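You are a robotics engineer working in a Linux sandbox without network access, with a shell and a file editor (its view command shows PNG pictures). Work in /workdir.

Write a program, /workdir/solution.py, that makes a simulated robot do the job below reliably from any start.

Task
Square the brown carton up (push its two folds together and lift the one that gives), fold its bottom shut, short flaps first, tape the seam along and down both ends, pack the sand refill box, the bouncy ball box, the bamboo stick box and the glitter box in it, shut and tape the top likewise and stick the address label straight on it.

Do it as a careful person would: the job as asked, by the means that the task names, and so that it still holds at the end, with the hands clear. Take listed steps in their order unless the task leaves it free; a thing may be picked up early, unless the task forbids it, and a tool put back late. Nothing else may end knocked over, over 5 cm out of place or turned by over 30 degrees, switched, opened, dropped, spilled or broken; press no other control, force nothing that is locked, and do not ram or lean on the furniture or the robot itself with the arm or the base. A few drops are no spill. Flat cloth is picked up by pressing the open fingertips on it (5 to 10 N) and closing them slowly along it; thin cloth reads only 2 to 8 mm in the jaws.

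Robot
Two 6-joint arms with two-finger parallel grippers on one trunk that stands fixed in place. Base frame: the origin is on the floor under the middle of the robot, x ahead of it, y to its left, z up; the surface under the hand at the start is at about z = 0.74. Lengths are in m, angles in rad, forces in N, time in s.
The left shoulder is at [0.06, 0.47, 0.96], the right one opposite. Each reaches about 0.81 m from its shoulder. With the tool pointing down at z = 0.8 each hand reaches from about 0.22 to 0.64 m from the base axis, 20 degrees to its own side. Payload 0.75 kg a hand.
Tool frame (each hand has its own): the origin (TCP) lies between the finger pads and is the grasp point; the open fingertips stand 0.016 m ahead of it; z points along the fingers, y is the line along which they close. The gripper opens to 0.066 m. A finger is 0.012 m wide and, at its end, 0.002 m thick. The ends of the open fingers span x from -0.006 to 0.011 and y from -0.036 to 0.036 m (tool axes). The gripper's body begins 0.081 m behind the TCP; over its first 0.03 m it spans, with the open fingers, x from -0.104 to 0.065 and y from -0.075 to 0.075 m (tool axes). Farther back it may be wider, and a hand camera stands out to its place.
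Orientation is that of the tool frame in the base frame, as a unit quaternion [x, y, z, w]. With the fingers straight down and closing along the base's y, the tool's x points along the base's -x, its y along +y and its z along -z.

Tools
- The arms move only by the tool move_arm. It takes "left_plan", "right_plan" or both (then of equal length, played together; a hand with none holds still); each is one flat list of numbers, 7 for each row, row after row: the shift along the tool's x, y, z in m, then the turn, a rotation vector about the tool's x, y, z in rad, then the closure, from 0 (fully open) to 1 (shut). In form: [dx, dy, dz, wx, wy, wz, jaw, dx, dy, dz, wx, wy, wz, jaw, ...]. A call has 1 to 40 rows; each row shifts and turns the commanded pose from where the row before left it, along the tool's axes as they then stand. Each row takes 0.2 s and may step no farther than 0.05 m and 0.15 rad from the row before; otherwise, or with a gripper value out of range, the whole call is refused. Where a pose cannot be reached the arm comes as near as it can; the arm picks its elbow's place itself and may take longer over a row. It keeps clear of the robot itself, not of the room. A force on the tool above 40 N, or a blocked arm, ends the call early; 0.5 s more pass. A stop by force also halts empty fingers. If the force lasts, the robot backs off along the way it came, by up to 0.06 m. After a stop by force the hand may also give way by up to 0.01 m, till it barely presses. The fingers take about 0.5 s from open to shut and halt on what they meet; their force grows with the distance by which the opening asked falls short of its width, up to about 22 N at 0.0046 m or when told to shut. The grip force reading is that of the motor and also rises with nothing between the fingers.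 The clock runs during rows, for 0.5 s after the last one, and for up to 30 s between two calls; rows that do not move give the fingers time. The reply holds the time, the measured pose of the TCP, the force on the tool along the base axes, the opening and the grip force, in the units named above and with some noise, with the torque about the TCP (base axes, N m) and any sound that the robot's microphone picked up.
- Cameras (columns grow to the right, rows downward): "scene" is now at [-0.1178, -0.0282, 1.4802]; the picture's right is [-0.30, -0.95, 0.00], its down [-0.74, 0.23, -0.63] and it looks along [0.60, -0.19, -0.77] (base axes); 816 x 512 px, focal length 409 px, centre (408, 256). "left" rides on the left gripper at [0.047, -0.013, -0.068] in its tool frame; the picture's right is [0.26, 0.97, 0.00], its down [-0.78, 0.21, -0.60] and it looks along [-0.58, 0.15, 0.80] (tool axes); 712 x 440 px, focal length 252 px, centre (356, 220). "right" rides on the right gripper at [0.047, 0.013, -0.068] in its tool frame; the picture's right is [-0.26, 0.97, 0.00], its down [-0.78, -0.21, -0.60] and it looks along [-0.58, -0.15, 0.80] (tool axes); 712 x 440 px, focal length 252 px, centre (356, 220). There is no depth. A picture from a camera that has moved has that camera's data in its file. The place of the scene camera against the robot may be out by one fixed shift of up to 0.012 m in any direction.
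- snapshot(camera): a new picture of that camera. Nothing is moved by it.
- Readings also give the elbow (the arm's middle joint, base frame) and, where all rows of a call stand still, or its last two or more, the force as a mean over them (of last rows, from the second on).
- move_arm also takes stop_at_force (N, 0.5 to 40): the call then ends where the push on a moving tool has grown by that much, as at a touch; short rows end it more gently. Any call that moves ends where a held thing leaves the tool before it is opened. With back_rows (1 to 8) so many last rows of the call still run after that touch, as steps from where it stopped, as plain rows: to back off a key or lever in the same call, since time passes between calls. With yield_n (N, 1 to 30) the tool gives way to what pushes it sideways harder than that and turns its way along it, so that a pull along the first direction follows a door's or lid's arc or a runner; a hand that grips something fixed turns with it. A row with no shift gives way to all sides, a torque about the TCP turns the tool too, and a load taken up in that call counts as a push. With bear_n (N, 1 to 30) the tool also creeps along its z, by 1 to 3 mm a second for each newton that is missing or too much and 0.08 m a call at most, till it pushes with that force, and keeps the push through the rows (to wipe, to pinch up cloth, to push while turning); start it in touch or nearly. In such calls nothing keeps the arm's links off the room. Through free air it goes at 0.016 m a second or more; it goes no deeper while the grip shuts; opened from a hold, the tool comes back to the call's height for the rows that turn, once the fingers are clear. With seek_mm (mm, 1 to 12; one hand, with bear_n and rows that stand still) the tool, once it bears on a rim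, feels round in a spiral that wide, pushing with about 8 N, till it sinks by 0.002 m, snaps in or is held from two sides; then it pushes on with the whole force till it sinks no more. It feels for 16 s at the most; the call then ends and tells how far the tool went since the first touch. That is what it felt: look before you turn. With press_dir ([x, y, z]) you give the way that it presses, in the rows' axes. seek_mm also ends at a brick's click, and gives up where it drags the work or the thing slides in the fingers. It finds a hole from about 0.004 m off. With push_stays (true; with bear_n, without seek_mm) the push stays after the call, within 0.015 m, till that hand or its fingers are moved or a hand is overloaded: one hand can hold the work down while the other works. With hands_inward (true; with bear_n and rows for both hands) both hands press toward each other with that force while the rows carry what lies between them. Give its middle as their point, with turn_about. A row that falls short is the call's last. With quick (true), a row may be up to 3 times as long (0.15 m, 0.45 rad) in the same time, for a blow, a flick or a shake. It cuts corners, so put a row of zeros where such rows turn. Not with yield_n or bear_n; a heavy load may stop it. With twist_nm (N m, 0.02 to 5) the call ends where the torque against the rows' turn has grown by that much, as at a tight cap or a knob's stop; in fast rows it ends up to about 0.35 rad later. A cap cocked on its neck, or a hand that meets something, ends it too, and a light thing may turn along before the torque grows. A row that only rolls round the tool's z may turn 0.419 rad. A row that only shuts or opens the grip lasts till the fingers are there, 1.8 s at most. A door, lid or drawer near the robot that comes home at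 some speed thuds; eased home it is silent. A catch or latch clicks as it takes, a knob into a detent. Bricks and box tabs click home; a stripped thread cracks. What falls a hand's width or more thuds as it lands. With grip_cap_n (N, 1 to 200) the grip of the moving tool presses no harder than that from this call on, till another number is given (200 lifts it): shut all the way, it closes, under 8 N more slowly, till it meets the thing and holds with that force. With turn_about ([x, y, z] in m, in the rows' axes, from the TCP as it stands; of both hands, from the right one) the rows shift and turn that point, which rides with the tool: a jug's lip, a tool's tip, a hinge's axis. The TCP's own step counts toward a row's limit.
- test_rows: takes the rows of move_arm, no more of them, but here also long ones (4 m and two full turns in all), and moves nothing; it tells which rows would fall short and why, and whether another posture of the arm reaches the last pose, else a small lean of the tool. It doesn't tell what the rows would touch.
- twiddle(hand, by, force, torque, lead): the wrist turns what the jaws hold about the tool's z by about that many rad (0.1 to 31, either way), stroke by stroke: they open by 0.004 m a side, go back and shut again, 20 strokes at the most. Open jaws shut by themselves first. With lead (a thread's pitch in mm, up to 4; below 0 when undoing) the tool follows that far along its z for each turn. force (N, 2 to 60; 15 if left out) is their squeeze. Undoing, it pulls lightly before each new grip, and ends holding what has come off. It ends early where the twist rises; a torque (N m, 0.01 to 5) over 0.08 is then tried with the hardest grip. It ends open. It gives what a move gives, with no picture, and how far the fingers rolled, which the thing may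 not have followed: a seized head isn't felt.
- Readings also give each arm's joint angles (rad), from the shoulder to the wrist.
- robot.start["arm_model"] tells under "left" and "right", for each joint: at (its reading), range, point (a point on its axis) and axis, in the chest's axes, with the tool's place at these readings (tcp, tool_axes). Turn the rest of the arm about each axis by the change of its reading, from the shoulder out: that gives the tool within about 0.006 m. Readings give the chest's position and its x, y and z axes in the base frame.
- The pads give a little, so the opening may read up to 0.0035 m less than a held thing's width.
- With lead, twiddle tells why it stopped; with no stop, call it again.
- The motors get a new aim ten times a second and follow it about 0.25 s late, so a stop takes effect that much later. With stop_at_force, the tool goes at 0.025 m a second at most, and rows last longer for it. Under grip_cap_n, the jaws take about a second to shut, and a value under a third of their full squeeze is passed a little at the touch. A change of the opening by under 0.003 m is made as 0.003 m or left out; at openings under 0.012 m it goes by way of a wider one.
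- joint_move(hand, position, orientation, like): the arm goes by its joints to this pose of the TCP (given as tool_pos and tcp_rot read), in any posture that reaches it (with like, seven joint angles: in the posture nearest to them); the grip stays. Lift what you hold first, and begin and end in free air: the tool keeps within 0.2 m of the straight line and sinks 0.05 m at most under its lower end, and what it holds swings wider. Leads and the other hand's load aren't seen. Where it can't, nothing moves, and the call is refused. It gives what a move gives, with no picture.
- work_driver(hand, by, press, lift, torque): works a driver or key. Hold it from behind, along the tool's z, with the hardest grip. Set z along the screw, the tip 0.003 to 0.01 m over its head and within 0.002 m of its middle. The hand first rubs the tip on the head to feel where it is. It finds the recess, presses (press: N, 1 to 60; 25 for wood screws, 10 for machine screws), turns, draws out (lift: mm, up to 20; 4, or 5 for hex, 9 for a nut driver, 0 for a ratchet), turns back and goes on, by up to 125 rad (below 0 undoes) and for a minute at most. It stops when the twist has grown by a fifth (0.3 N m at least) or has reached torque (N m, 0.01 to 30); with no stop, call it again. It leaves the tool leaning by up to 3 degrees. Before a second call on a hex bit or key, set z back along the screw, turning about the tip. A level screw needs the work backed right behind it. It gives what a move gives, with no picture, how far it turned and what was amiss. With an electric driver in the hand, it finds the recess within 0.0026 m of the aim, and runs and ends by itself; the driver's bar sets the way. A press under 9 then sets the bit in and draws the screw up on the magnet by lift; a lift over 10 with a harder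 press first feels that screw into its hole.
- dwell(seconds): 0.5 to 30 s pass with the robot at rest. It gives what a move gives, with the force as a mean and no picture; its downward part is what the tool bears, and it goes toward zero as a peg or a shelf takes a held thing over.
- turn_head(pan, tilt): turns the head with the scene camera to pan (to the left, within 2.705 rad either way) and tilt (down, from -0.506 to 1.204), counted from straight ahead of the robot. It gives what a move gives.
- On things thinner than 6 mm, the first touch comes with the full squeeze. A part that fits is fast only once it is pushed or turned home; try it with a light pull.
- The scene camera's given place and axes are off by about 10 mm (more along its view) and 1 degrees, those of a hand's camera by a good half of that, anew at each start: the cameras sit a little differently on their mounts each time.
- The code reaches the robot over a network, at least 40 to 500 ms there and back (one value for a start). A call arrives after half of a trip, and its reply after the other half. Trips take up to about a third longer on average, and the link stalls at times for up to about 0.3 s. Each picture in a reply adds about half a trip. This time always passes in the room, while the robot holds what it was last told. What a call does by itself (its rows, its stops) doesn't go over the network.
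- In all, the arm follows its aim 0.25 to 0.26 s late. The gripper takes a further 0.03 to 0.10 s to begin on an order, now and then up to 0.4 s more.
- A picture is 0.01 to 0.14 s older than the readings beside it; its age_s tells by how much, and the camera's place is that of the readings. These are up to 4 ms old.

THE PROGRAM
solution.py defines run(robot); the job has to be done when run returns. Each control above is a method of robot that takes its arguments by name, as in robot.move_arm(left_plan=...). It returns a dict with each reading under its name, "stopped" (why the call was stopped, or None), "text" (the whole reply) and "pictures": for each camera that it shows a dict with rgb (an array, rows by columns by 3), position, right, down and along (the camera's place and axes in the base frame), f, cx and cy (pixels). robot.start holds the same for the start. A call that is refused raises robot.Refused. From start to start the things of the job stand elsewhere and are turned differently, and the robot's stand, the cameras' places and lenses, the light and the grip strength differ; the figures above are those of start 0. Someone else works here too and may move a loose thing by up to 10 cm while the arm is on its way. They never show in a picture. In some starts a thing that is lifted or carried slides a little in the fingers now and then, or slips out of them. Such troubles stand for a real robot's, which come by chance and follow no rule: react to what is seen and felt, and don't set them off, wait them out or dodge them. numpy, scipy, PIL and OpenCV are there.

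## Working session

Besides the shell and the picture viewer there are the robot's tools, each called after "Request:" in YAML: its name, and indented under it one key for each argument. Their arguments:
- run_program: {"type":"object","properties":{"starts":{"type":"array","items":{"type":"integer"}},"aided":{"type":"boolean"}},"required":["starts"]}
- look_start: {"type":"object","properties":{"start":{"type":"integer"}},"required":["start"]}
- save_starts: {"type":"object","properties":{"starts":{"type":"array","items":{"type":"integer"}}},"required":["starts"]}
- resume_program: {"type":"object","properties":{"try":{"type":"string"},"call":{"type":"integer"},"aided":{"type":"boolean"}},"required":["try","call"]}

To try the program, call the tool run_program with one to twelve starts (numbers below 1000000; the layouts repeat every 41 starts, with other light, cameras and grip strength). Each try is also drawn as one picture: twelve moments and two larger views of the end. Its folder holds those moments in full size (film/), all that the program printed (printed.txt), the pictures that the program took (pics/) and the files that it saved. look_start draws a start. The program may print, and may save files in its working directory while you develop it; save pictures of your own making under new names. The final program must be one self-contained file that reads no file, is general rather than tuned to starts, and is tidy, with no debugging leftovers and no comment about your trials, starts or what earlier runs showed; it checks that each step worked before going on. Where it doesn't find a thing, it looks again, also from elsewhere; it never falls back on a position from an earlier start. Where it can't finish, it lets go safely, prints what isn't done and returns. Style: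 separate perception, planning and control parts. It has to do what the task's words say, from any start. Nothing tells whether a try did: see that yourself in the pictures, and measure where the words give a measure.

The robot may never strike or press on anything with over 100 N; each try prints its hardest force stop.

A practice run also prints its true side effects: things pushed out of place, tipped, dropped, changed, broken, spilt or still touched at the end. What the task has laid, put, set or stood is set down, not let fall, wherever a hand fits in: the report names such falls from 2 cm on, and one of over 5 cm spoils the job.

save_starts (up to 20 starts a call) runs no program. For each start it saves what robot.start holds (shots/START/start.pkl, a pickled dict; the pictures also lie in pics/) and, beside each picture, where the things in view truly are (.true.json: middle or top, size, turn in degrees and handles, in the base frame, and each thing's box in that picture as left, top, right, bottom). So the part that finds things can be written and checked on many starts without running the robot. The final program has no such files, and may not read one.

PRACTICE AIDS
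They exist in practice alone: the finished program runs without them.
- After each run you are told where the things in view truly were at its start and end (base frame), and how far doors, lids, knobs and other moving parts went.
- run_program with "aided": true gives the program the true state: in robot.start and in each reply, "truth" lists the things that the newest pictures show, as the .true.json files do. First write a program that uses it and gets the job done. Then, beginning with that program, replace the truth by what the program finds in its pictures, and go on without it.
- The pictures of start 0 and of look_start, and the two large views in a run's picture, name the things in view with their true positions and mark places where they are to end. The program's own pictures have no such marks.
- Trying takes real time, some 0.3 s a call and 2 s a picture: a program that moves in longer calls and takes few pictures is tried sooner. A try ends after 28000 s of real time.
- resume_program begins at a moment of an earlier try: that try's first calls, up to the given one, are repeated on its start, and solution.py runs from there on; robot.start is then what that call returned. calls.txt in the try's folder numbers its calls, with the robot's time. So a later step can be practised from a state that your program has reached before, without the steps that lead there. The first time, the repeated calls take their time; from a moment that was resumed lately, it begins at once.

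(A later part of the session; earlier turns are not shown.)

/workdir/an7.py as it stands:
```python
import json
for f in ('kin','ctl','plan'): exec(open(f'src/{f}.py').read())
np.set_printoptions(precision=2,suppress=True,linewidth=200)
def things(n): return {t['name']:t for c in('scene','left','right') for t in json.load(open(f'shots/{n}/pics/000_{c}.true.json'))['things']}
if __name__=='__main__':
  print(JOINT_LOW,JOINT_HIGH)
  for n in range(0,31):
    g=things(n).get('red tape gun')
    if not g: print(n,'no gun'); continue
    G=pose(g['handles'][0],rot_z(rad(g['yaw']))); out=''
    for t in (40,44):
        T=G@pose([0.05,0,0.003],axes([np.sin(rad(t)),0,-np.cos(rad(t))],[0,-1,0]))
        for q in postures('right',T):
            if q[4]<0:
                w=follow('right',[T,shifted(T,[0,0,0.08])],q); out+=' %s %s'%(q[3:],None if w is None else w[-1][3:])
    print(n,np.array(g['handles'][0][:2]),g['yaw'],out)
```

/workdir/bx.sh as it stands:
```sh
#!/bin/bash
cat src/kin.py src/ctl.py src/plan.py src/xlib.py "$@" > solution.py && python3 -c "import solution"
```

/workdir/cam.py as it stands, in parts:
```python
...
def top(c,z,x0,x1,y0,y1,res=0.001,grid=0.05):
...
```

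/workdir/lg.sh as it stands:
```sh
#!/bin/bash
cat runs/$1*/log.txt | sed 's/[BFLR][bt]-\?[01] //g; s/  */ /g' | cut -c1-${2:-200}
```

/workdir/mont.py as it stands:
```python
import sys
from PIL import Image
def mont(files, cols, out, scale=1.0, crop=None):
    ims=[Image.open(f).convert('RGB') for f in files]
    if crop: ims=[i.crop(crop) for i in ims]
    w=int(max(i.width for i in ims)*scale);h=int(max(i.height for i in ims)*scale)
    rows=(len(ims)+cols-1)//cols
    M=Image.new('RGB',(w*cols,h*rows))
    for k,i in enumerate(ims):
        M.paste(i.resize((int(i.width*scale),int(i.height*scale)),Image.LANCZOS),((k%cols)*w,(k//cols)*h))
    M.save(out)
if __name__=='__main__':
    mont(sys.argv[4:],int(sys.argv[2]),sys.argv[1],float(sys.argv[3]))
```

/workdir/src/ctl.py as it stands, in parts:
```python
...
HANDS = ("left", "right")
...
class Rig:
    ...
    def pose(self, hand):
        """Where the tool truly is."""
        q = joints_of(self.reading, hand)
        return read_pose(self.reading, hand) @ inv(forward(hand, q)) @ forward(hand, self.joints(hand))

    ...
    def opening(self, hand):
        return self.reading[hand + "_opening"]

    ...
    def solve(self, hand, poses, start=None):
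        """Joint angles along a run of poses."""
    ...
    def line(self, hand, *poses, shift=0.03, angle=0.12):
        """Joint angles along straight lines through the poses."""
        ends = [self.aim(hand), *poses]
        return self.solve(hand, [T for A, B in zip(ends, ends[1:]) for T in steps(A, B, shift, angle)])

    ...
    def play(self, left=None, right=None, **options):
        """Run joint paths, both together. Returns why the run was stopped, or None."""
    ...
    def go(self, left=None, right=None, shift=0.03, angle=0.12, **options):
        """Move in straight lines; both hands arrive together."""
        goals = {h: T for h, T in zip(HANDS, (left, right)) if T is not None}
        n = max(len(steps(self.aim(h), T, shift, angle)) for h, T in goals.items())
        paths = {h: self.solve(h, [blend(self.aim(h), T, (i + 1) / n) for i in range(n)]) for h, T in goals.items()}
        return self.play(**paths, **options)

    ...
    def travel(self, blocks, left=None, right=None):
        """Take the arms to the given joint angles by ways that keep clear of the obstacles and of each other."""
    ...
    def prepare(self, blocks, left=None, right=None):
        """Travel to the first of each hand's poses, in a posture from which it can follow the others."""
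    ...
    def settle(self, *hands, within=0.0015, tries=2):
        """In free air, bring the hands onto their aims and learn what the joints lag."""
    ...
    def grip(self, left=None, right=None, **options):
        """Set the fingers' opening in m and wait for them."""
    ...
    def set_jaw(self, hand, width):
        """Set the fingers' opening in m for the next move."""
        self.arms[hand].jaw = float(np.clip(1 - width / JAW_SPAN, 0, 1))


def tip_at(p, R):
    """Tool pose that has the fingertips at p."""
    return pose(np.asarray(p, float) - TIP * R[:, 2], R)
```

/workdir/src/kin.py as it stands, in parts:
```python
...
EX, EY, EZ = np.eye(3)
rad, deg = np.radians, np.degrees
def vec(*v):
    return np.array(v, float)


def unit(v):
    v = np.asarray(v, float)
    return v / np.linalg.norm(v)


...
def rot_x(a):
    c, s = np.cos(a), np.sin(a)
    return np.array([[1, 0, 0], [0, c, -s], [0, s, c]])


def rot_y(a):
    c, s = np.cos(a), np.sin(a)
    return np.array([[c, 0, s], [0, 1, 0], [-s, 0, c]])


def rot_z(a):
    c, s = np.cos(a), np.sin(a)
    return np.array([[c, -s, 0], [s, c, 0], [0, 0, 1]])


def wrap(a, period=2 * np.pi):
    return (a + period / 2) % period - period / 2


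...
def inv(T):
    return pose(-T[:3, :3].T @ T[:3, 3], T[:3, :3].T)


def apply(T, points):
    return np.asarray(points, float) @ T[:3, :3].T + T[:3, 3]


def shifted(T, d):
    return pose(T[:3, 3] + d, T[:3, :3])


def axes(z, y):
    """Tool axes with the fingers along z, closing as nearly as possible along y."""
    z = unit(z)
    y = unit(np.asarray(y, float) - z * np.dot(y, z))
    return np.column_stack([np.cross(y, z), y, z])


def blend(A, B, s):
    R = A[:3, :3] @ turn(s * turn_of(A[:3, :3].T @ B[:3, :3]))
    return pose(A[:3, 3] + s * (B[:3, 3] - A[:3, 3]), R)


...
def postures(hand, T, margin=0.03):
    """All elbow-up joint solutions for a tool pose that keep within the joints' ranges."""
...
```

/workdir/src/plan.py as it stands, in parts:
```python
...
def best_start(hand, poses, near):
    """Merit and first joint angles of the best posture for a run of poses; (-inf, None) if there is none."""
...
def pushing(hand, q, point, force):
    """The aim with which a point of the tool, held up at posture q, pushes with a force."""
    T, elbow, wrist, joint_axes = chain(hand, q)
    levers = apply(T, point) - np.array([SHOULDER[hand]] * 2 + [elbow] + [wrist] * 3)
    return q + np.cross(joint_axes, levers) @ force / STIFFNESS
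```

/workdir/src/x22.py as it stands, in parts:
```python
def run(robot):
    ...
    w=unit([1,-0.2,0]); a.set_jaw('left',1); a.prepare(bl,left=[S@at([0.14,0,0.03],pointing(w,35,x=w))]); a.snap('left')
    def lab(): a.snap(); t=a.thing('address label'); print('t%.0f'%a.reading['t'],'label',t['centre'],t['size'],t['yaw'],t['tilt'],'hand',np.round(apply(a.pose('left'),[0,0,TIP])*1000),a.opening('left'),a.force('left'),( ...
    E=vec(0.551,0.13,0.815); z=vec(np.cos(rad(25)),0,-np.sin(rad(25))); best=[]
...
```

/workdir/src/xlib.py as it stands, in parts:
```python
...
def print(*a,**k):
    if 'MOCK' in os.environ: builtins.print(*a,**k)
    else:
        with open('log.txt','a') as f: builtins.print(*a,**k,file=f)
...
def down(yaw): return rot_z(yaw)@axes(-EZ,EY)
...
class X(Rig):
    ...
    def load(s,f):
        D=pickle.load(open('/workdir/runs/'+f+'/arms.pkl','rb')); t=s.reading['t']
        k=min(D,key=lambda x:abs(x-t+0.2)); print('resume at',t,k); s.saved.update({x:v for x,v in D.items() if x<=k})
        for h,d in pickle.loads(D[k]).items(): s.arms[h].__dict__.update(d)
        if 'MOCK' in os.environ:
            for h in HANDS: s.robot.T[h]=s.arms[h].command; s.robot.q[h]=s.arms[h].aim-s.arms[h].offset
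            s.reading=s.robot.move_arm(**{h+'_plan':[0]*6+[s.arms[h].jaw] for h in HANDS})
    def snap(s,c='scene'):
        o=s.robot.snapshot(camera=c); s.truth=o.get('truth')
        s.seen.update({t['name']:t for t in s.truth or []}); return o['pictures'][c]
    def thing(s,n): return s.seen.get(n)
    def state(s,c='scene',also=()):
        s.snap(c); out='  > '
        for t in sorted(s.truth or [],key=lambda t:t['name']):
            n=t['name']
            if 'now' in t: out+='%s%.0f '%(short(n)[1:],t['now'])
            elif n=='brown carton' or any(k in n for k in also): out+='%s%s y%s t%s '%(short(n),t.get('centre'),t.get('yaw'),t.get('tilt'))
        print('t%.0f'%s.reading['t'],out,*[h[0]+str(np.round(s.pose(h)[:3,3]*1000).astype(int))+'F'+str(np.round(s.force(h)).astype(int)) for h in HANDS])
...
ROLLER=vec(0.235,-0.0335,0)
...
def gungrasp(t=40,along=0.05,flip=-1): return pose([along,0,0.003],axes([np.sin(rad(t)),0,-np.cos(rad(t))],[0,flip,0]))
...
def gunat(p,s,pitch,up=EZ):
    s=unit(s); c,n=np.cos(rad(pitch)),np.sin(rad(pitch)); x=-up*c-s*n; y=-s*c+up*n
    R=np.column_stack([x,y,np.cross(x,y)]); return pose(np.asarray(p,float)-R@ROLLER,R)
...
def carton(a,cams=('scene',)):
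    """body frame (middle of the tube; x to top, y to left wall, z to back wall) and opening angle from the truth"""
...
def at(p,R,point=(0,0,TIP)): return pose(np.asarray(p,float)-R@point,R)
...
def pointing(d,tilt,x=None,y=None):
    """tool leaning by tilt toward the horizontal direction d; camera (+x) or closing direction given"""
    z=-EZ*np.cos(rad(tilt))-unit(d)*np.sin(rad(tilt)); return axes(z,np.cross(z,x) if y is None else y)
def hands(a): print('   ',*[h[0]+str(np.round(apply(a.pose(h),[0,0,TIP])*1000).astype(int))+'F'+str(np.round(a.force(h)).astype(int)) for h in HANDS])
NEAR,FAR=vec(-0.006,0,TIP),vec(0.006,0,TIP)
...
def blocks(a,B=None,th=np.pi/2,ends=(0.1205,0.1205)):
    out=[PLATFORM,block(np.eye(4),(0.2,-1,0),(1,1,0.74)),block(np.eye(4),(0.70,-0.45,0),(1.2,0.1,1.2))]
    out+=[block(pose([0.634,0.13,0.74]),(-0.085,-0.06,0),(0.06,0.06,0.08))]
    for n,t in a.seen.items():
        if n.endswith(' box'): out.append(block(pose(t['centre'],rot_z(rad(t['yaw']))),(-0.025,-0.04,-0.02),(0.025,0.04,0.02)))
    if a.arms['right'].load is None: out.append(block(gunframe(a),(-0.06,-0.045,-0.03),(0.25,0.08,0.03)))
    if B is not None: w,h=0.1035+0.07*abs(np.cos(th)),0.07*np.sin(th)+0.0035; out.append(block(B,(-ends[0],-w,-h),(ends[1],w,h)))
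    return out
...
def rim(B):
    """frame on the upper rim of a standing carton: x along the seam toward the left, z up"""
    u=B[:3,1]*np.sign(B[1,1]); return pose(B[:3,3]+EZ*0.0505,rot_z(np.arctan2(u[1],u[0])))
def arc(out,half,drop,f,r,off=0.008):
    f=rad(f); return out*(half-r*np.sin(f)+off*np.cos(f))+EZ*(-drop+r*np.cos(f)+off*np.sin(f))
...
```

View /workdir/v/a.png

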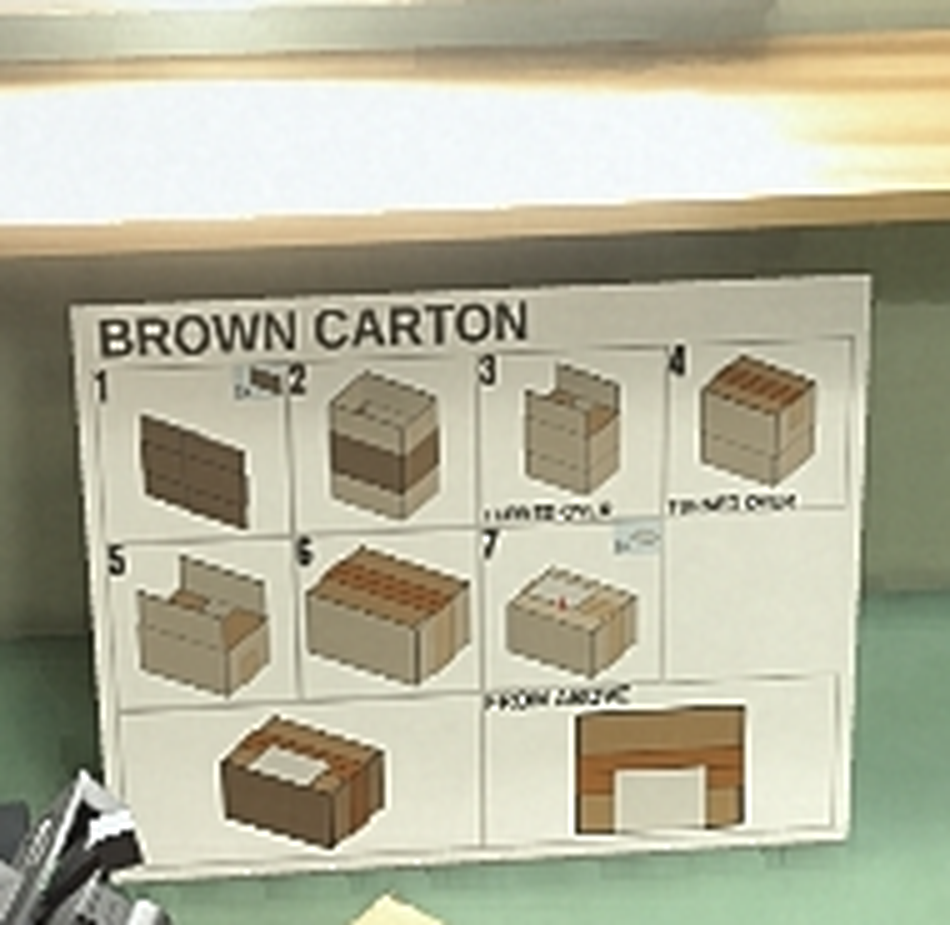

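```bash
cd /workdir && tail -4 runs/045_start12/calls.txt | cut -c1-150 && cat > src/x24.py <<'EOF'
def run(robot):
    a=X(robot); a.load('045_start12'); a.theta=rad(90)
    B=pose([0.372,-0.071,0.861],rot_z(rad(45.8))@rot_y(np.pi/2)); S=rim(B); H=gungrasp(); tipG=apply(inv(H),ROLLER)
    def G(x,z,p): return S@gunat([x,Y[0],z],EX,p)@H
    cur=[0.16,0.06,30,0,0]; Y=[0.0]; d=unit([0.5,-1,0])
    def L2(z): return S@at([0.016,-0.054,z],pointing(d,52,x=-d))
    def roll(*keys,step=0.006,**kw):
        K=[np.array(cur,float)]+[np.array(k,float) for k in keys]; cur[:]=keys[-1]
        W=[A+(Bq-A)*(i+1)/n for A,Bq in zip(K,K[1:]) for n in [max(1,int(np.ceil(max(np.abs(Bq-A)/[step,step,5,2,2]))))] for i in range(n)]
        Q=a.solve('right',[G(*w[:3]) for w in W])
        a.play(right=[pushing('right',q,tipG,S[:3,:3]@vec(w[3],0,w[4])) for q,w in zip(Q,W)],**kw)
        R=apply(inv(S)@a.pose('right')@inv(H),ROLLER); print('t%.0f'%a.reading['t'],np.array(cur),'at',np.round(R*1000))
    roll((0.0,0.07,10,0,0),(-0.1,0.07,0,0,0),step=0.02)
    w=unit([1,-0.2,0]); a.set_jaw('left',1); a.prepare(blocks(a,B,ends=(0.052,0.1205)),left=[S@at([0.16,0,0.02],pointing(w,40,x=w))]); a.snap('left'); a.snap()
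    a.set_jaw('left',0); a.prepare(blocks(a,B,ends=(0.052,0.1205)),left=[L2(0.04),L2(0)]); a.go(left=L2(-0.011),shift=0.01)
    def stick(y):
        Y[0]=y; a.heard=''; print('-- stick'); roll((-0.08,0.05,8,0,0),step=0.02); roll((-0.08,0.014,8,0,0),(-0.08,0.014,8,0,-8),(-0.06,0.014,8,0,-8),(-0.06,0.018,8,0,0))
    stick(0.03)
    for k in ((-0.02,0.02,8),(-0.01,0.02,-15),(0.0,0.022,-30),(0.01,0.025,-40),(0.02,0.03,-48),(0.03,0.04,-55),(0.04,0.05,-55),(0.06,0.05,-40),(0.08,0.05,-20)):
        roll((*k,0,0),step=0.01)
        if 'snap' in a.heard: break
    a.snap('left'); a.snap(); roll((0,0.06,0,0,0),step=0.02)
    stick(0.015)
    for z in np.arange(0.03,0.18,0.012):
        roll((-0.06,z,8,0,0),step=0.012)
        if z>0.085 and z<0.095: a.snap('left')
        if 'snap' in a.heard: break
    a.snap('left'); a.snap()
EOF
./bx.sh src/x24.py && T0=396 timeout 100 python3 mock.py 12
```

```text
269 394.7 s move_arm
270 394.8 s snapshot
271 396.2 s move_arm
272 396.3 s snapshot

mock t 451 calls 32
```

Request:
resume_program:
  try: "045_start12"
  call: 272
  aided: true

```text
start 12: the program ran to its end; ended at 453 s after 38 calls; force stops 0; side effects: order carton back bottom is still touched; order gun is still touched; picture: runs/046_start12/film.png
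truly, at the start (base frame, m): brown carton middle [0.448, -0.09, 0.742], turned -90.0 degrees; sand refill box middle [0.334, 0.169, 0.758], turned -137.0 degrees; brown carton inside top [0.403, -0.09, 0.813], turned -90.0 degrees; bouncy ball box middle [0.451, 0.213, 0.757], turned 78.0 degrees; bamboo stick box middle [0.372, 0.082, 0.755], turned -92.0 degrees; glitter box middle [0.512, 0.047, 0.756], turned 73.0 degrees; address label middle [0.608, 0.13, 0.815], turned -90.0 degrees; brown carton back wall middle [0.448, -0.23, 0.751], turned to 178.0 degrees (shut 90.0, open 0.0); brown carton back bottom flap middle [0.362, -0.23, 0.751], turned to 0.0 degrees (shut 90.0, open 0.0); brown carton back top flap middle [0.534, -0.23, 0.751], turned to 0.0 degrees (shut 90.0, open 0.0); brown carton front bottom flap middle [0.362, -0.09, 0.742], turned to 0.0 degrees (shut 90.0, open 0.0); brown carton left wall middle [0.448, -0.06, 0.748], turned to 2.0 degrees (shut 90.0, open 0.0); brown carton left bottom flap middle [0.366, -0.06, 0.748], turned to 0.0 degrees (shut 90.0, open 0.0); brown carton front top flap middle [0.534, -0.09, 0.742], turned to 0.0 degrees (shut 90.0, open 0.0); brown carton left top flap middle [0.53, -0.06, 0.748], turned to 0.0 degrees (shut 90.0, open 0.0); red tape gun middle [0.472, -0.453, 0.769], turned 5.0 degrees
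truly, at the end (base frame, m): brown carton middle [0.321, -0.123, 0.861], turned -45.0 degrees; sand refill box middle [0.334, 0.169, 0.758], turned -137.0 degrees; brown carton inside top [0.373, -0.073, 0.906], turned -45.0 degrees; bouncy ball box middle [0.451, 0.214, 0.757], turned 78.0 degrees; bamboo stick box middle [0.366, 0.096, 0.755], turned -88.0 degrees; glitter box middle [0.528, 0.179, 0.756], turned 87.0 degrees; address label middle [0.608, 0.13, 0.815], turned -90.0 degrees; brown carton back bottom flap middle [0.399, -0.048, 0.912], turned to 90.3 degrees (shut 90.0, open 0.0); brown carton back wall middle [0.424, -0.023, 0.861], turned to 90.3 degrees (shut 90.0, open 0.0); red tape gun middle [0.42, -0.15, 1.233], turned -35.0 degrees; brown carton left bottom flap middle [0.326, -0.026, 0.908], turned to 90.0 degrees (shut 90.0, open 0.0); brown carton front bottom flap middle [0.347, -0.098, 0.912], turned to 90.2 degrees (shut 90.0, open 0.0); brown carton left wall middle [0.301, 0.0, 0.861], turned to 89.7 degrees (shut 90.0, open 0.0); brown carton back top flap middle [0.424, -0.023, 0.775], turned to 0.3 degrees (shut 90.0, open 0.0); brown carton left top flap middle [0.303, -0.002, 0.779], turned to 4.0 degrees (shut 90.0, open 0.0); brown carton front top flap middle [0.322, -0.123, 0.775], turned to 1.0 degrees (shut 90.0, open 0.0)
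truly, parts that move: brown carton back wall turns from 90 (shut) to 0 (open) degrees: 178 at the start, 90.3 to 178 on the way, 90.3 at the end; brown carton back bottom flap turns from 90 (shut) to 0 (open) degrees: 0 at the start, 0 to 90.3 on the way, 90.3 at the end; brown carton back top flap turns from 90 (shut) to 0 (open) degrees: 0 at the start, 0 to 0.3 on the way, 0.3 at the end; brown carton front bottom flap turns from 90 (shut) to 0 (open) degrees: 0 at the start, 0 to 90.3 on the way, 90.2 at the end; brown carton left wall turns from 90 (shut) to 0 (open) degrees: 2 at the start, 2 to 89.7 on the way, 89.7 at the end; brown carton left bottom flap turns from 90 (shut) to 0 (open) degrees: 0 at the start, 0 to 90 on the way, 90 at the end; brown carton front top flap turns from 90 (shut) to 0 (open) degrees: 0 at the start, 0 to 1.3 on the way, 1 at the end; brown carton left top flap turns from 90 (shut) to 0 (open) degrees: 0 at the start, 0 to 4 on the way, 4 at the end
```

```bash
cd /workdir && ./lg.sh 046 220; python3 - <<'EOF'
import glob
from mont import mont
from PIL import Image
f=[x for x in sorted(glob.glob('runs/046_start12/pics/*.png'))][-7:]
print(f)
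g=[]
for x in f:
    if 'scene' in x: Image.open(x).crop((280,130,600,330)).resize((712,440),Image.LANCZOS).save('v/t%d.png'%len(g)); g.append('v/t%d.png'%len(g))
    else: g.append(x)
mont(g,3,'v/a.png',0.7)
EOF
```

```text
resume at 396.3 396.2
t400 [-0.1 0.07 0. 0. 0. ] at [-98. 8. 70.]
-- stick
t418 [-0.08 0.05 8. 0. 0. ] at [-80. 35. 51.]
t423 [-0.06 0.018 8. 0. 0. ] at [-59. 36. 21.]
t424 [-0.02 0.02 8. 0. 0. ] at [-21. 35. 22.]
t426 [ -0.01 0.02 -15. 0. 0. ] at [-11. 35. 22.]
t427 [ 0. 0.022 -30. 0. 0. ] at [-2. 38. 24.]
t428 [ 0.01 0.025 -40. 0. 0. ] at [10. 38. 26.]
t429 [ 0.02 0.03 -48. 0. 0. ] at [20. 35. 29.]
t430 [ 0.03 0.04 -55. 0. 0. ] at [29. 34. 44.]
t431 [ 0.04 0.05 -55. 0. 0. ] at [39. 36. 47.]
t432 [ 0.06 0.05 -40. 0. 0. ] at [60. 36. 49.]
t434 [ 0.08 0.05 -20. 0. 0. ] at [81. 35. 50.]
t436 [0. 0.06 0. 0. 0. ] at [ 1. 36. 62.]
-- stick
t437 [-0.08 0.05 8. 0. 0. ] at [-77. 20. 57.]
t442 [-0.06 0.018 8. 0. 0. ] at [-59. 21. 18.]
t442 [-0.06 0.03 8. 0. 0. ] at [-59. 23. 30.]
t443 [-0.06 0.042 8. 0. 0. ] at [-58. 23. 43.]
t444 [-0.06 0.054 8. 0. 0. ] at [-58. 21. 56.]
t445 [-0.06 0.066 8. 0. 0. ] at [-58. 21. 67.]
t446 [-0.06 0.078 8. 0. 0. ] at [-59. 21. 79.]
t446 [-0.06 0.09 8. 0. 0. ] at [-59. 21. 91.]
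t447 [-0.06 0.102 8. 0. 0. ] at [-59. 21. 102.]
t448 [-0.06 0.114 8. 0. 0. ] at [-56. 21. 114.]
t449 [-0.06 0.126 8. 0. 0. ] at [-56. 22. 126.]
t450 [-0.06 0.138 8. 0. 0. ] at [-56. 23. 138.]
t451 [-0.06 0.15 8. 0. 0. ] at [-56. 22. 151.]
t452 [-0.06 0.162 8. 0. 0. ] at [-57. 23. 163.]
t452 [-0.06 0.174 8. 0. 0. ] at [-57. 23. 175.]
['runs/046_start12/pics/326_left.png', 'runs/046_start12/pics/327_scene.png', 'runs/046_start12/pics/342_left.png', 'runs/046_start12/pics/343_scene.png', 'runs/046_start12/pics/353_left.png', 'runs/046_start12/pics/361_left.png', 'runs/046_start12/pics/362_scene.png']
```

View /workdir/v/a.png

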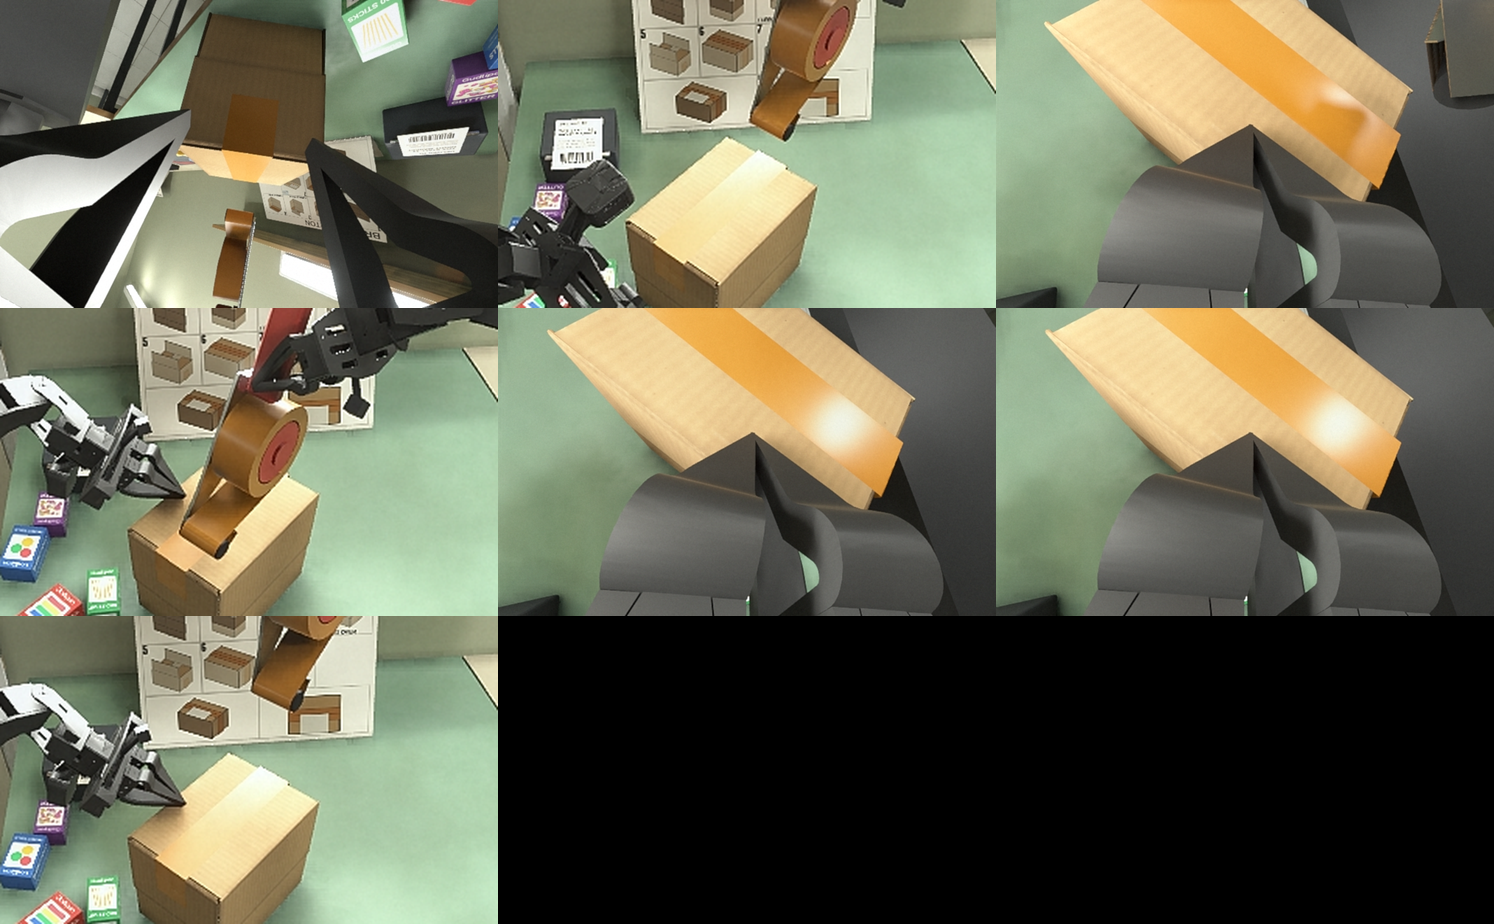

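```bash
cd /workdir
cat > an13.py <<'EOF'
exec(open('an7.py').read().split("if __name__")[0])
from cam import *
ims=[]
for n in [0,1,2,3,4,5,6,7,8,9,10,11,13,14,15,16,17,18,19,20,22,23,25,26,27,28,29,30]:
    c=load(f'shots/{n}/pics/000_scene.png'); im=top(c,0.74,0.2,0.8,-0.6,0.42,res=0.004,grid=0).copy()
    px=lambda p:(int((0.42-p[1])/0.004),int((0.8-p[0])/0.004))
    for k,t in things(n).items():
        if k.endswith(' box') or k in('label feeder','red tape gun'):
            R=rot_z(rad(t['yaw'])); s=t['size']; P=[px(np.array(t['centre'])+R@[a*s[0]/2,b*s[1]/2,0]) for a,b in((1,1),(1,-1),(-1,-1),(-1,1))]
            cv2.polylines(im,[np.array(P)],True,(255,255,0),1)
    cv2.circle(im,px((0.4,-0.11)),3,(0,0,255),-1); cv2.line(im,px((0.2,0)),px((0.8,0)),(0,0,255),1); cv2.putText(im,str(n),(2,14),0,0.5,(255,0,0),2)
    ims.append(im)
M=np.vstack([np.hstack(ims[i:i+4]) for i in range(0,28,4)]); Image.fromarray(M).resize((int(M.shape[1]*1.3),int(M.shape[0]*1.3)),Image.LANCZOS).save('v/a.png')
EOF
python3 an13.py
```

```text
(no output)
```

View /workdir/v/a.png

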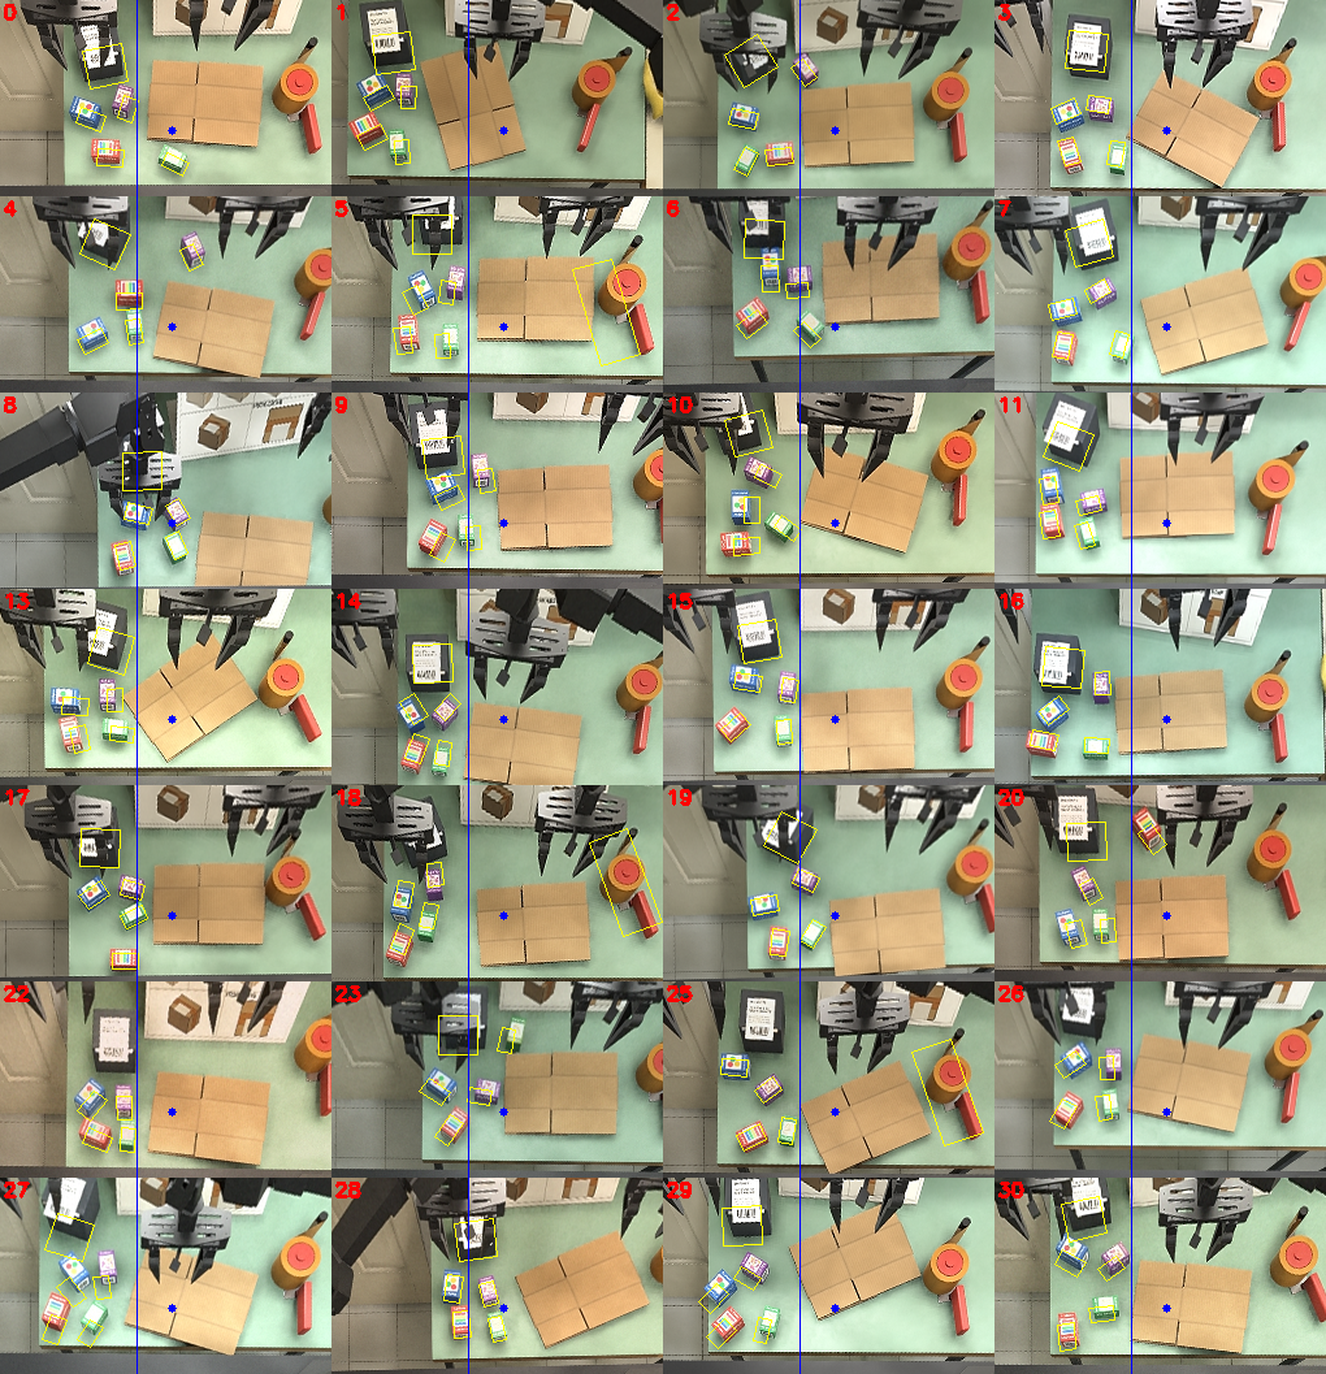

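```bash
cd /workdir && cat >> src/xlib.py <<'EOF'

def gunback(a,bl):
    T=pose([0.379,-0.478,0.769],rot_z(rad(5)))@gungrasp()
    a.travel(bl,right=max(postures('right',shifted(T,[0,0,0.08]),0.0),key=lambda q:q[4])); a.go(right=shifted(T,[0,0,0.015])); a.go(right=shifted(T,[0,0,0.001]),shift=0.005)
    a.grip(right=0.05); a.go(right=T@pose([0,0,-0.07])); a.arms['right'].load=None
def flip(a,B,to,psi2,bl):
    S=rim(B); A0=S@pose([0,0,-0.0505-0.033]); A1=pose([*to,0.74+0.0575+0.033+0.001],rot_z(rad(psi2))); a.set_jaw('left',1); a.set_jaw('right',1)
    sd={'left':1,'right':-1}; grab={'left':-0.005,'right':-0.014}
    def frame(s,way):
        F=blend(A0,A1,np.clip((s-0.15)/0.7,0,1)); z=np.interp(s,[0,0.15,0.4,0.6,0.85,1],[A0[2,3],A0[2,3]+0.04,0.905,0.905,A1[2,3]+0.04,A1[2,3]]); F[2,3]=z
        return F@pose(R=rot_x(way*np.pi*np.clip((s-0.1)/0.8,0,1)))
    def hold(h,s,way,fl,out):
        b=rad(np.interp(s,[0.15,0.85],[22,-22])); z=-sd[h]*EX*np.cos(b)-EZ*np.sin(b)
        return frame(s,way)@at([sd[h]*(0.1035+out+0.006*abs(np.sin(b))),0,0],axes(z,fl*EY))
    ss=np.linspace(0,1,45); best=[]
    for way in (1,-1):
        c={h:max(((best_start(h,W,a.arms[h].aim)[0],fl,W) for fl in (1,-1) for W in [[hold(h,0,way,fl,0.03)]+[hold(h,s,way,fl,grab[h]) for s in ss]+[hold(h,1,way,fl,0.035)]]),key=lambda k:k[0]) for h in sd}
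        print('way',way,{h:c[h][:2] for h in sd}); best.append((min(c[h][0] for h in sd),way,c))
    m,way,c=max(best,key=lambda k:k[0]); a.prepare(bl,**{h:c[h][2] for h in sd})
    a.go(**{h:hold(h,0,way,c[h][1],0.012) for h in sd}); a.settle(*HANDS)
    a.go(**{h:c[h][2][1] for h in sd},shift=0.006); hands(a)
    for i,j in ((2,14),(14,24),(24,36),(36,46)): a.play(**{h:a.solve(h,c[h][2][i:j]) for h in sd}); hands(a); carton(a)
    a.go(**{h:hold(h,1,way,c[h][1],0.012) for h in sd},shift=0.008); a.go(**{h:c[h][2][-1] for h in sd})
def splay(a,S,bl,to=-80):
    a.set_jaw('left',0.05); a.set_jaw('right',0.04)
    def L(g,back=0): return S@pose([0,-0.07175,0],rot_x(-rad(g)))@pose([0.078,0,0.047],pointing(EX,68,x=EX))@pose([0,0,-back])
    def R(f,off=-0.008,up=0): return S@at(arc(EY,0.07175,0,f,0.052,off)+0.0*EX+up*EZ,pointing(EY,5-0.15*f,x=-EY))
    a.prepare(bl,right=[R(20,up=0.05),R(20),R(to)],left=[L(0,0.06),L(0),L(to/2),L(to),L(-30,0.06)]); a.go(right=R(15)); a.settle(*HANDS)
    a.go(left=L(0),shift=0.015); a.grip(left=0); carton(a)
    for F in ((0,-10,-20,-30),(-40,-50,-60),(-70,to)):
        a.play(left=a.solve('left',[L(f+d+5) for f in F for d in (5,0)]),right=a.solve('right',[R(f+d) for f in F for d in (5,0)])); carton(a); hands(a)
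    a.robot.dwell(seconds=2); F=np.linspace(to,-32,7); a.play(left=a.solve('left',[L(f) for f in F]),right=a.solve('right',[R(f) for f in F]))
    a.grip(left=0.05); a.go(left=L(-32,0.07),right=R(-10,up=0.06)); return carton(a)
EOF
cat > src/x25.py <<'EOF'
def run(robot):
    a=X(robot); a.load('045_start12'); a.theta=rad(90); mock='MOCK' in os.environ
    if mock: a.seen['glitter box']['centre']=[0.528,0.179,0.756]
    B=pose([0.372,-0.071,0.861],rot_z(rad(45.8))@rot_y(np.pi/2)); bl=blocks(a,B,ends=(0.052,0.1205))
    gunback(a,bl); a.state(also=['box','gun'])
    for name,to in (('bamboo stick box',(0.125,0.05)),('sand refill box',(0.125,0.15))):
        t=a.thing(name); c=np.array(t['centre']); top=c[2]+t['size'][2]/2; yaw=wrap(rad(t['yaw']+90),np.pi); bl=blocks(a,B,ends=(0.052,0.1205))
        R=down(yaw); P=tip_at([c[0],c[1],top-0.016],R); a.set_jaw('left',1)
        a.prepare(bl,left=[shifted(P,0.06*EZ),P]); a.go(left=shifted(P,0.025*EZ)); a.settle('left'); a.go(left=P); a.grip(left=0); print(a.opening('left'))
        Q=tip_at([*to,top-0.016+0.093],down(0))
        a.play(left=a.line('left',shifted(P,0.13*EZ),shifted(Q,0.035*EZ))); a.settle('left'); hands(a); a.state(also=[name])
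        for dz in (0.02,0.01,0.004,0): a.go(left=shifted(Q,dz*EZ),shift=0.006); hands(a); a.state(also=[name]); print(a.reading.get('stopped'))
        a.grip(left=0.066); a.go(left=shifted(Q,0.08*EZ)); a.state(also=[name]); a.snap('left')
    bl=blocks(a,B,ends=(0.052,0.1205))
    flip(a,B,(0.40,-0.10),125,bl)
    B2,th=carton(a)
    if mock: B2=pose([0.4,-0.1,0.7975],rot_z(rad(35))@rot_y(-np.pi/2))
    splay(a,rim(B2),blocks(a,B2,ends=(0.052,0.1205)))
EOF
./bx.sh src/x25.py && T0=396 timeout 100 python3 mock.py 12 v | grep -v "^t\|^  " | cut -c1-200
```

```text
resume at 396.0 396.2
0.0
None
None
None
None
0.0
None
None
None
None
way 1 {'left': (-inf, 1), 'right': (np.float64(-0.04638944393079546), 1)}
way -1 {'left': (np.float64(0.08897439740015452), 1), 'right': (np.float64(-0.021932453279976824), -1)}
mock t 507 calls 65
```

Request:
resume_program:
  try: "045_start12"
  call: 272
  aided: true

```text
start 12: the program crashed; ended at 464 s after 53 calls; force stops 0; side effects: order sand is still touched; picture: runs/047_start12/film.png
truly, at the start (base frame, m): brown carton middle [0.448, -0.09, 0.742], turned -90.0 degrees; sand refill box middle [0.334, 0.169, 0.758], turned -137.0 degrees; brown carton inside top [0.403, -0.09, 0.813], turned -90.0 degrees; bouncy ball box middle [0.451, 0.213, 0.757], turned 78.0 degrees; bamboo stick box middle [0.372, 0.082, 0.755], turned -92.0 degrees; glitter box middle [0.512, 0.047, 0.756], turned 73.0 degrees; address label middle [0.608, 0.13, 0.815], turned -90.0 degrees; brown carton back wall middle [0.448, -0.23, 0.751], turned to 178.0 degrees (shut 90.0, open 0.0); brown carton back bottom flap middle [0.362, -0.23, 0.751], turned to 0.0 degrees (shut 90.0, open 0.0); brown carton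 back top flap middle [0.534, -0.23, 0.751], turned to 0.0 degrees (shut 90.0, open 0.0); brown carton front bottom flap middle [0.362, -0.09, 0.742], turned to 0.0 degrees (shut 90.0, open 0.0); brown carton left wall middle [0.448, -0.06, 0.748], turned to 2.0 degrees (shut 90.0, open 0.0); brown carton left bottom flap middle [0.366, -0.06, 0.748], turned to 0.0 degrees (shut 90.0, open 0.0); brown carton front top flap middle [0.534, -0.09, 0.742], turned to 0.0 degrees (shut 90.0, open 0.0); brown carton left top flap middle [0.53, -0.06, 0.748], turned to 0.0 degrees (shut 90.0, open 0.0); red tape gun middle [0.472, -0.453, 0.769], turned 5.0 degrees
truly, at the end (base frame, m): brown carton middle [0.316, -0.137, 0.861], turned -40.0 degrees; sand refill box middle [0.117, 0.153, 0.851], turned -92.0 degrees; brown carton inside top [0.362, -0.082, 0.906], turned -40.0 degrees; bouncy ball box middle [0.451, 0.214, 0.757], turned 78.0 degrees; bamboo stick box middle [0.367, 0.079, 0.755], turned -90.0 degrees; glitter box middle [0.528, 0.179, 0.756], turned 87.0 degrees; address label middle [0.608, 0.13, 0.815], turned -90.0 degrees; brown carton left wall middle [0.284, -0.017, 0.861], turned to 89.7 degrees (shut 90.0, open 0.0); brown carton left bottom flap middle [0.311, -0.04, 0.908], turned to 89.9 degrees (shut 90.0, open 0.0); brown carton left top flap middle [0.286, -0.019, 0.779], turned to 4.0 degrees (shut 90.0, open 0.0); red tape gun middle [0.47, -0.455, 0.769], turned 6.0 degrees; brown carton front bottom flap middle [0.339, -0.11, 0.912], turned to 90.3 degrees (shut 90.0, open 0.0); brown carton back bottom flap middle [0.385, -0.055, 0.912], turned to 90.3 degrees (shut 90.0, open 0.0); brown carton front top flap middle [0.316, -0.137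, 0.775], turned to 1.0 degrees (shut 90.0, open 0.0); brown carton right top flap middle [0.44, -0.148, 0.779], turned to -0.0 degrees (shut 90.0, open 0.0); yellow face cloth middle [0.511, -0.725, 0.755], its own corners [[0.469, -0.723, 0.742], [0.468, -0.834, 0.745], [0.561, -0.834, 0.743], [0.6, -0.689, 0.743]], 47% lying open
truly, parts that move: brown carton back wall turns from 90 (shut) to 0 (open) degrees: 178 at the start, 90.3 to 178 on the way, 90.3 at the end; brown carton back bottom flap turns from 90 (shut) to 0 (open) degrees: 0 at the start, 0 to 90.3 on the way, 90.3 at the end; brown carton back top flap turns from 90 (shut) to 0 (open) degrees: 0 at the start, 0 to 0.3 on the way, 0.3 at the end; brown carton front bottom flap turns from 90 (shut) to 0 (open) degrees: 0 at the start, 0 to 90.3 on the way, 90.3 at the end; brown carton left wall turns from 90 (shut) to 0 (open) degrees: 2 at the start, 2 to 89.7 on the way, 89.7 at the end; brown carton left bottom flap turns from 90 (shut) to 0 (open) degrees: 0 at the start, 0 to 90 on the way, 89.9 at the end; brown carton front top flap turns from 90 (shut) to 0 (open) degrees: 0 at the start, 0 to 1 on the way, 1 at the end; brown carton left top flap turns from 90 (shut) to 0 (open) degrees: 0 at the start, 0 to 4 on the way, 4 at the end
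Traceback (most recent call last):
  File "solution.py", line 809, in run
    flip(a,B,(0.40,-0.10),125,bl)
    ~~~~^^^^^^^^^^^^^^^^^^^^^^^^^
  File "solution.py", line 780, in flip
    m,way,c=max(best,key=lambda k:k[0]); a.prepare(bl,**{h:c[h][2] for h in sd})
                                         ~~~~~~~~~^^^^^^^^^^^^^^^^^^^^^^^^^^^^^^
  File "solution.py", line 350, in prepare
    self.travel(blocks, **goals)
    ~~~~~~~~~~~^^^^^^^^^^^^^^^^^
  File "solution.py", line 335, in travel
    self._unhindered(self.play(**{hand: self.sweep(hand, *corners[1:])}))
    ~~~~~~~~~~~~~~~~^^^^^^^^^^^^^^^^^^^^^^^^^^^^^^^^^^^^^^^^^^^^^^^^^^^^^
  File "solution.py", line 340, in _unhindered
    raise Trouble("an arm was stopped on its way")
<run_path>.Trouble: an arm was stopped on its way
```

```bash
cd /workdir && ./lg.sh 047 230 | sed 's/C\[0.32.*Rw90//'
```

```text
resume at 396.3 396.2
t412 > bamboostickbox[0.366, 0.096, 0.755] y-88.0 t0 bouncyballbox[0.451, 0.214, 0.757] y78.0 t0  glitterbox[0.528, 0.179, 0.756] y87.0 t0 redtapegun[0.47, -0.45
0.0
 l[125 50 882]F[ 3 -14 -1] r[ 391 -474 821]F[ 2 0 -5]
t433 > C[0.316, -0.137, 0.861] y-40.0 t90 Bb90 Bw90 Fb90 Lb90 Lt4 Lw90 Rw90 l[125 50 898]F[ 3 -14 -1] r[ 381 -475 833]F[ 2 0 -5]
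 l[123 52 867]F[ 0 -1 6] r[ 391 -474 821]F[ 3 0 -6]
t435 > C[0.316, -0.137, 0.861] y-40.0 t90 Bb90 Bw90 Fb90 Lb90 Lt4 Lw90 Rw90 l[123 52 883]F[ 0 -1 6] r[ 381 -475 833]F[ 3 0 -6]
None
 l[123 51 856]F[ 0 -1 5] r[ 391 -474 821]F[ 2 0 -5]
t436 > bamboostickbox[0.367, 0.079, 0.755] y-90.0 t0 C[0.316, -0.137, 0.861] y-40.0 t90 Bb90 Bw90 Fb90 Lb90 Lt4 Lw90 l[123 51 872]F[ 0 -1 5] r[ 381 -475 833]F[ 2 0 -5]
None
 l[123 50 849]F[ 0 -1 5] r[ 391 -474 821]F[ 3 -2 -4]
t437 > bamboostickbox[0.367, 0.079, 0.755] y-90.0 t0 C[0.316, -0.137, 0.861] y-40.0 t90 Bb90 Bw90 Fb90 Lb90 Lt4 Lw90 l[123 50 865]F[ 0 -1 5] r[ 381 -475 834]F[ 3 -2 -4]
None
 l[123 50 846]F[ 0 -2 5] r[ 391 -474 821]F[ 3 0 -4]
t438 > bamboostickbox[0.367, 0.079, 0.755] y-90.0 t0 C[0.316, -0.137, 0.861] y-40.0 t90 Bb90 Bw90 Fb90 Lb90 Lt4 Lw90 l[123 50 862]F[ 0 -2 5] r[ 381 -475 834]F[ 3 0 -4]
None
t441 > C[0.316, -0.137, 0.861] y-40.0 t90 Bb90 Bw90 Fb90 Lb90 Lt4 Lw90 Rw90 l[123 51 940]F[-2 -1 -7] r[ 381 -476 834]F[ 2 0 -4]
0.0493
 l[125 150 888]F[-2 11 -2] r[ 391 -475 822]F[ 2 -2 -3]
t451 > C[0.316, -0.137, 0.861] y-40.0 t90 Bb90 Bw90 Fb90 Lb90 Lt4 Lw90 sandrefillbox[0.129, 0.153, 0.888] y-90.0 t1 l[125 150 904]F[-2 11 -2] r[ 381 -476 834]F[ 2 -2 -3]
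 l[125 149 873]F[ 0 -1 4] r[ 391 -475 822]F[ 2 0 -3]
t452 > C[0.316, -0.137, 0.861] y-40.0 t90 Bb90 Bw90 Fb90 Lb90 Lt4 Lw90 sandrefillbox[0.129, 0.152, 0.874] y-90.0 t1 l[125 149 889]F[ 0 -1 4] r[ 381 -476 834]F[ 2 0 -3]
None
 l[125 148 863]F[-1 -1 4] r[ 391 -475 822]F[ 2 -1 -3]
t453 > C[0.316, -0.137, 0.861] y-40.0 t90 Bb90 Bw90 Fb90 Lb90 Lt4 Lw90 sandrefillbox[0.129, 0.151, 0.863] y-90.0 t1 l[125 148 879]F[-1 -1 4] r[ 381 -476 834]F[ 2 -1 -3]
None
 l[125 149 856]F[ 1 -1 5] r[ 391 -475 822]F[ 2 0 -3]
t454 > C[0.316, -0.137, 0.861] y-40.0 t90 Bb90 Bw90 Fb90 Lb90 Lt4 Lw90 sandrefillbox[0.129, 0.152, 0.857] y-90.0 t1 l[125 149 872]F[ 1 -1 5] r[ 381 -476 834]F[ 2 0 -3]
None
 l[125 149 852]F[ 0 -1 4] r[ 391 -475 822]F[ 1 0 -3]
t455 > C[0.316, -0.137, 0.861] y-40.0 t90 Bb90 Bw90 Fb90 Lb90 Lt4 Lw90 sandrefillbox[0.129, 0.152, 0.853] y-90.0 t1 l[125 149 868]F[ 0 -1 4] r[ 381 -476 834]F[ 1 0 -3]
None
t458 > C[0.316, -0.137, 0.861] y-40.0 t90 Bb90 Bw90 Fb90 Lb90 Lt4 Lw90 sandrefillbox[0.129, 0.152, 0.851] y-90.0 t0 l[124 150 949]F[ 0 -1 -6] r[ 381 -476 834]F[ 2 -1 -2]
way 1 {'left': (-inf, 1), 'right': (np.float64(-0.04638944393079546), 1)}
way -1 {'left': (np.float64(0.08897439740015452), 1), 'right': (np.float64(-0.021932453279976824), -1)}
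t463.7 l [215 -18 887] e[1 0 1] F[ 3 -3 7] op66 the arm fell short stops so far:1, the hardest at 40 N
```

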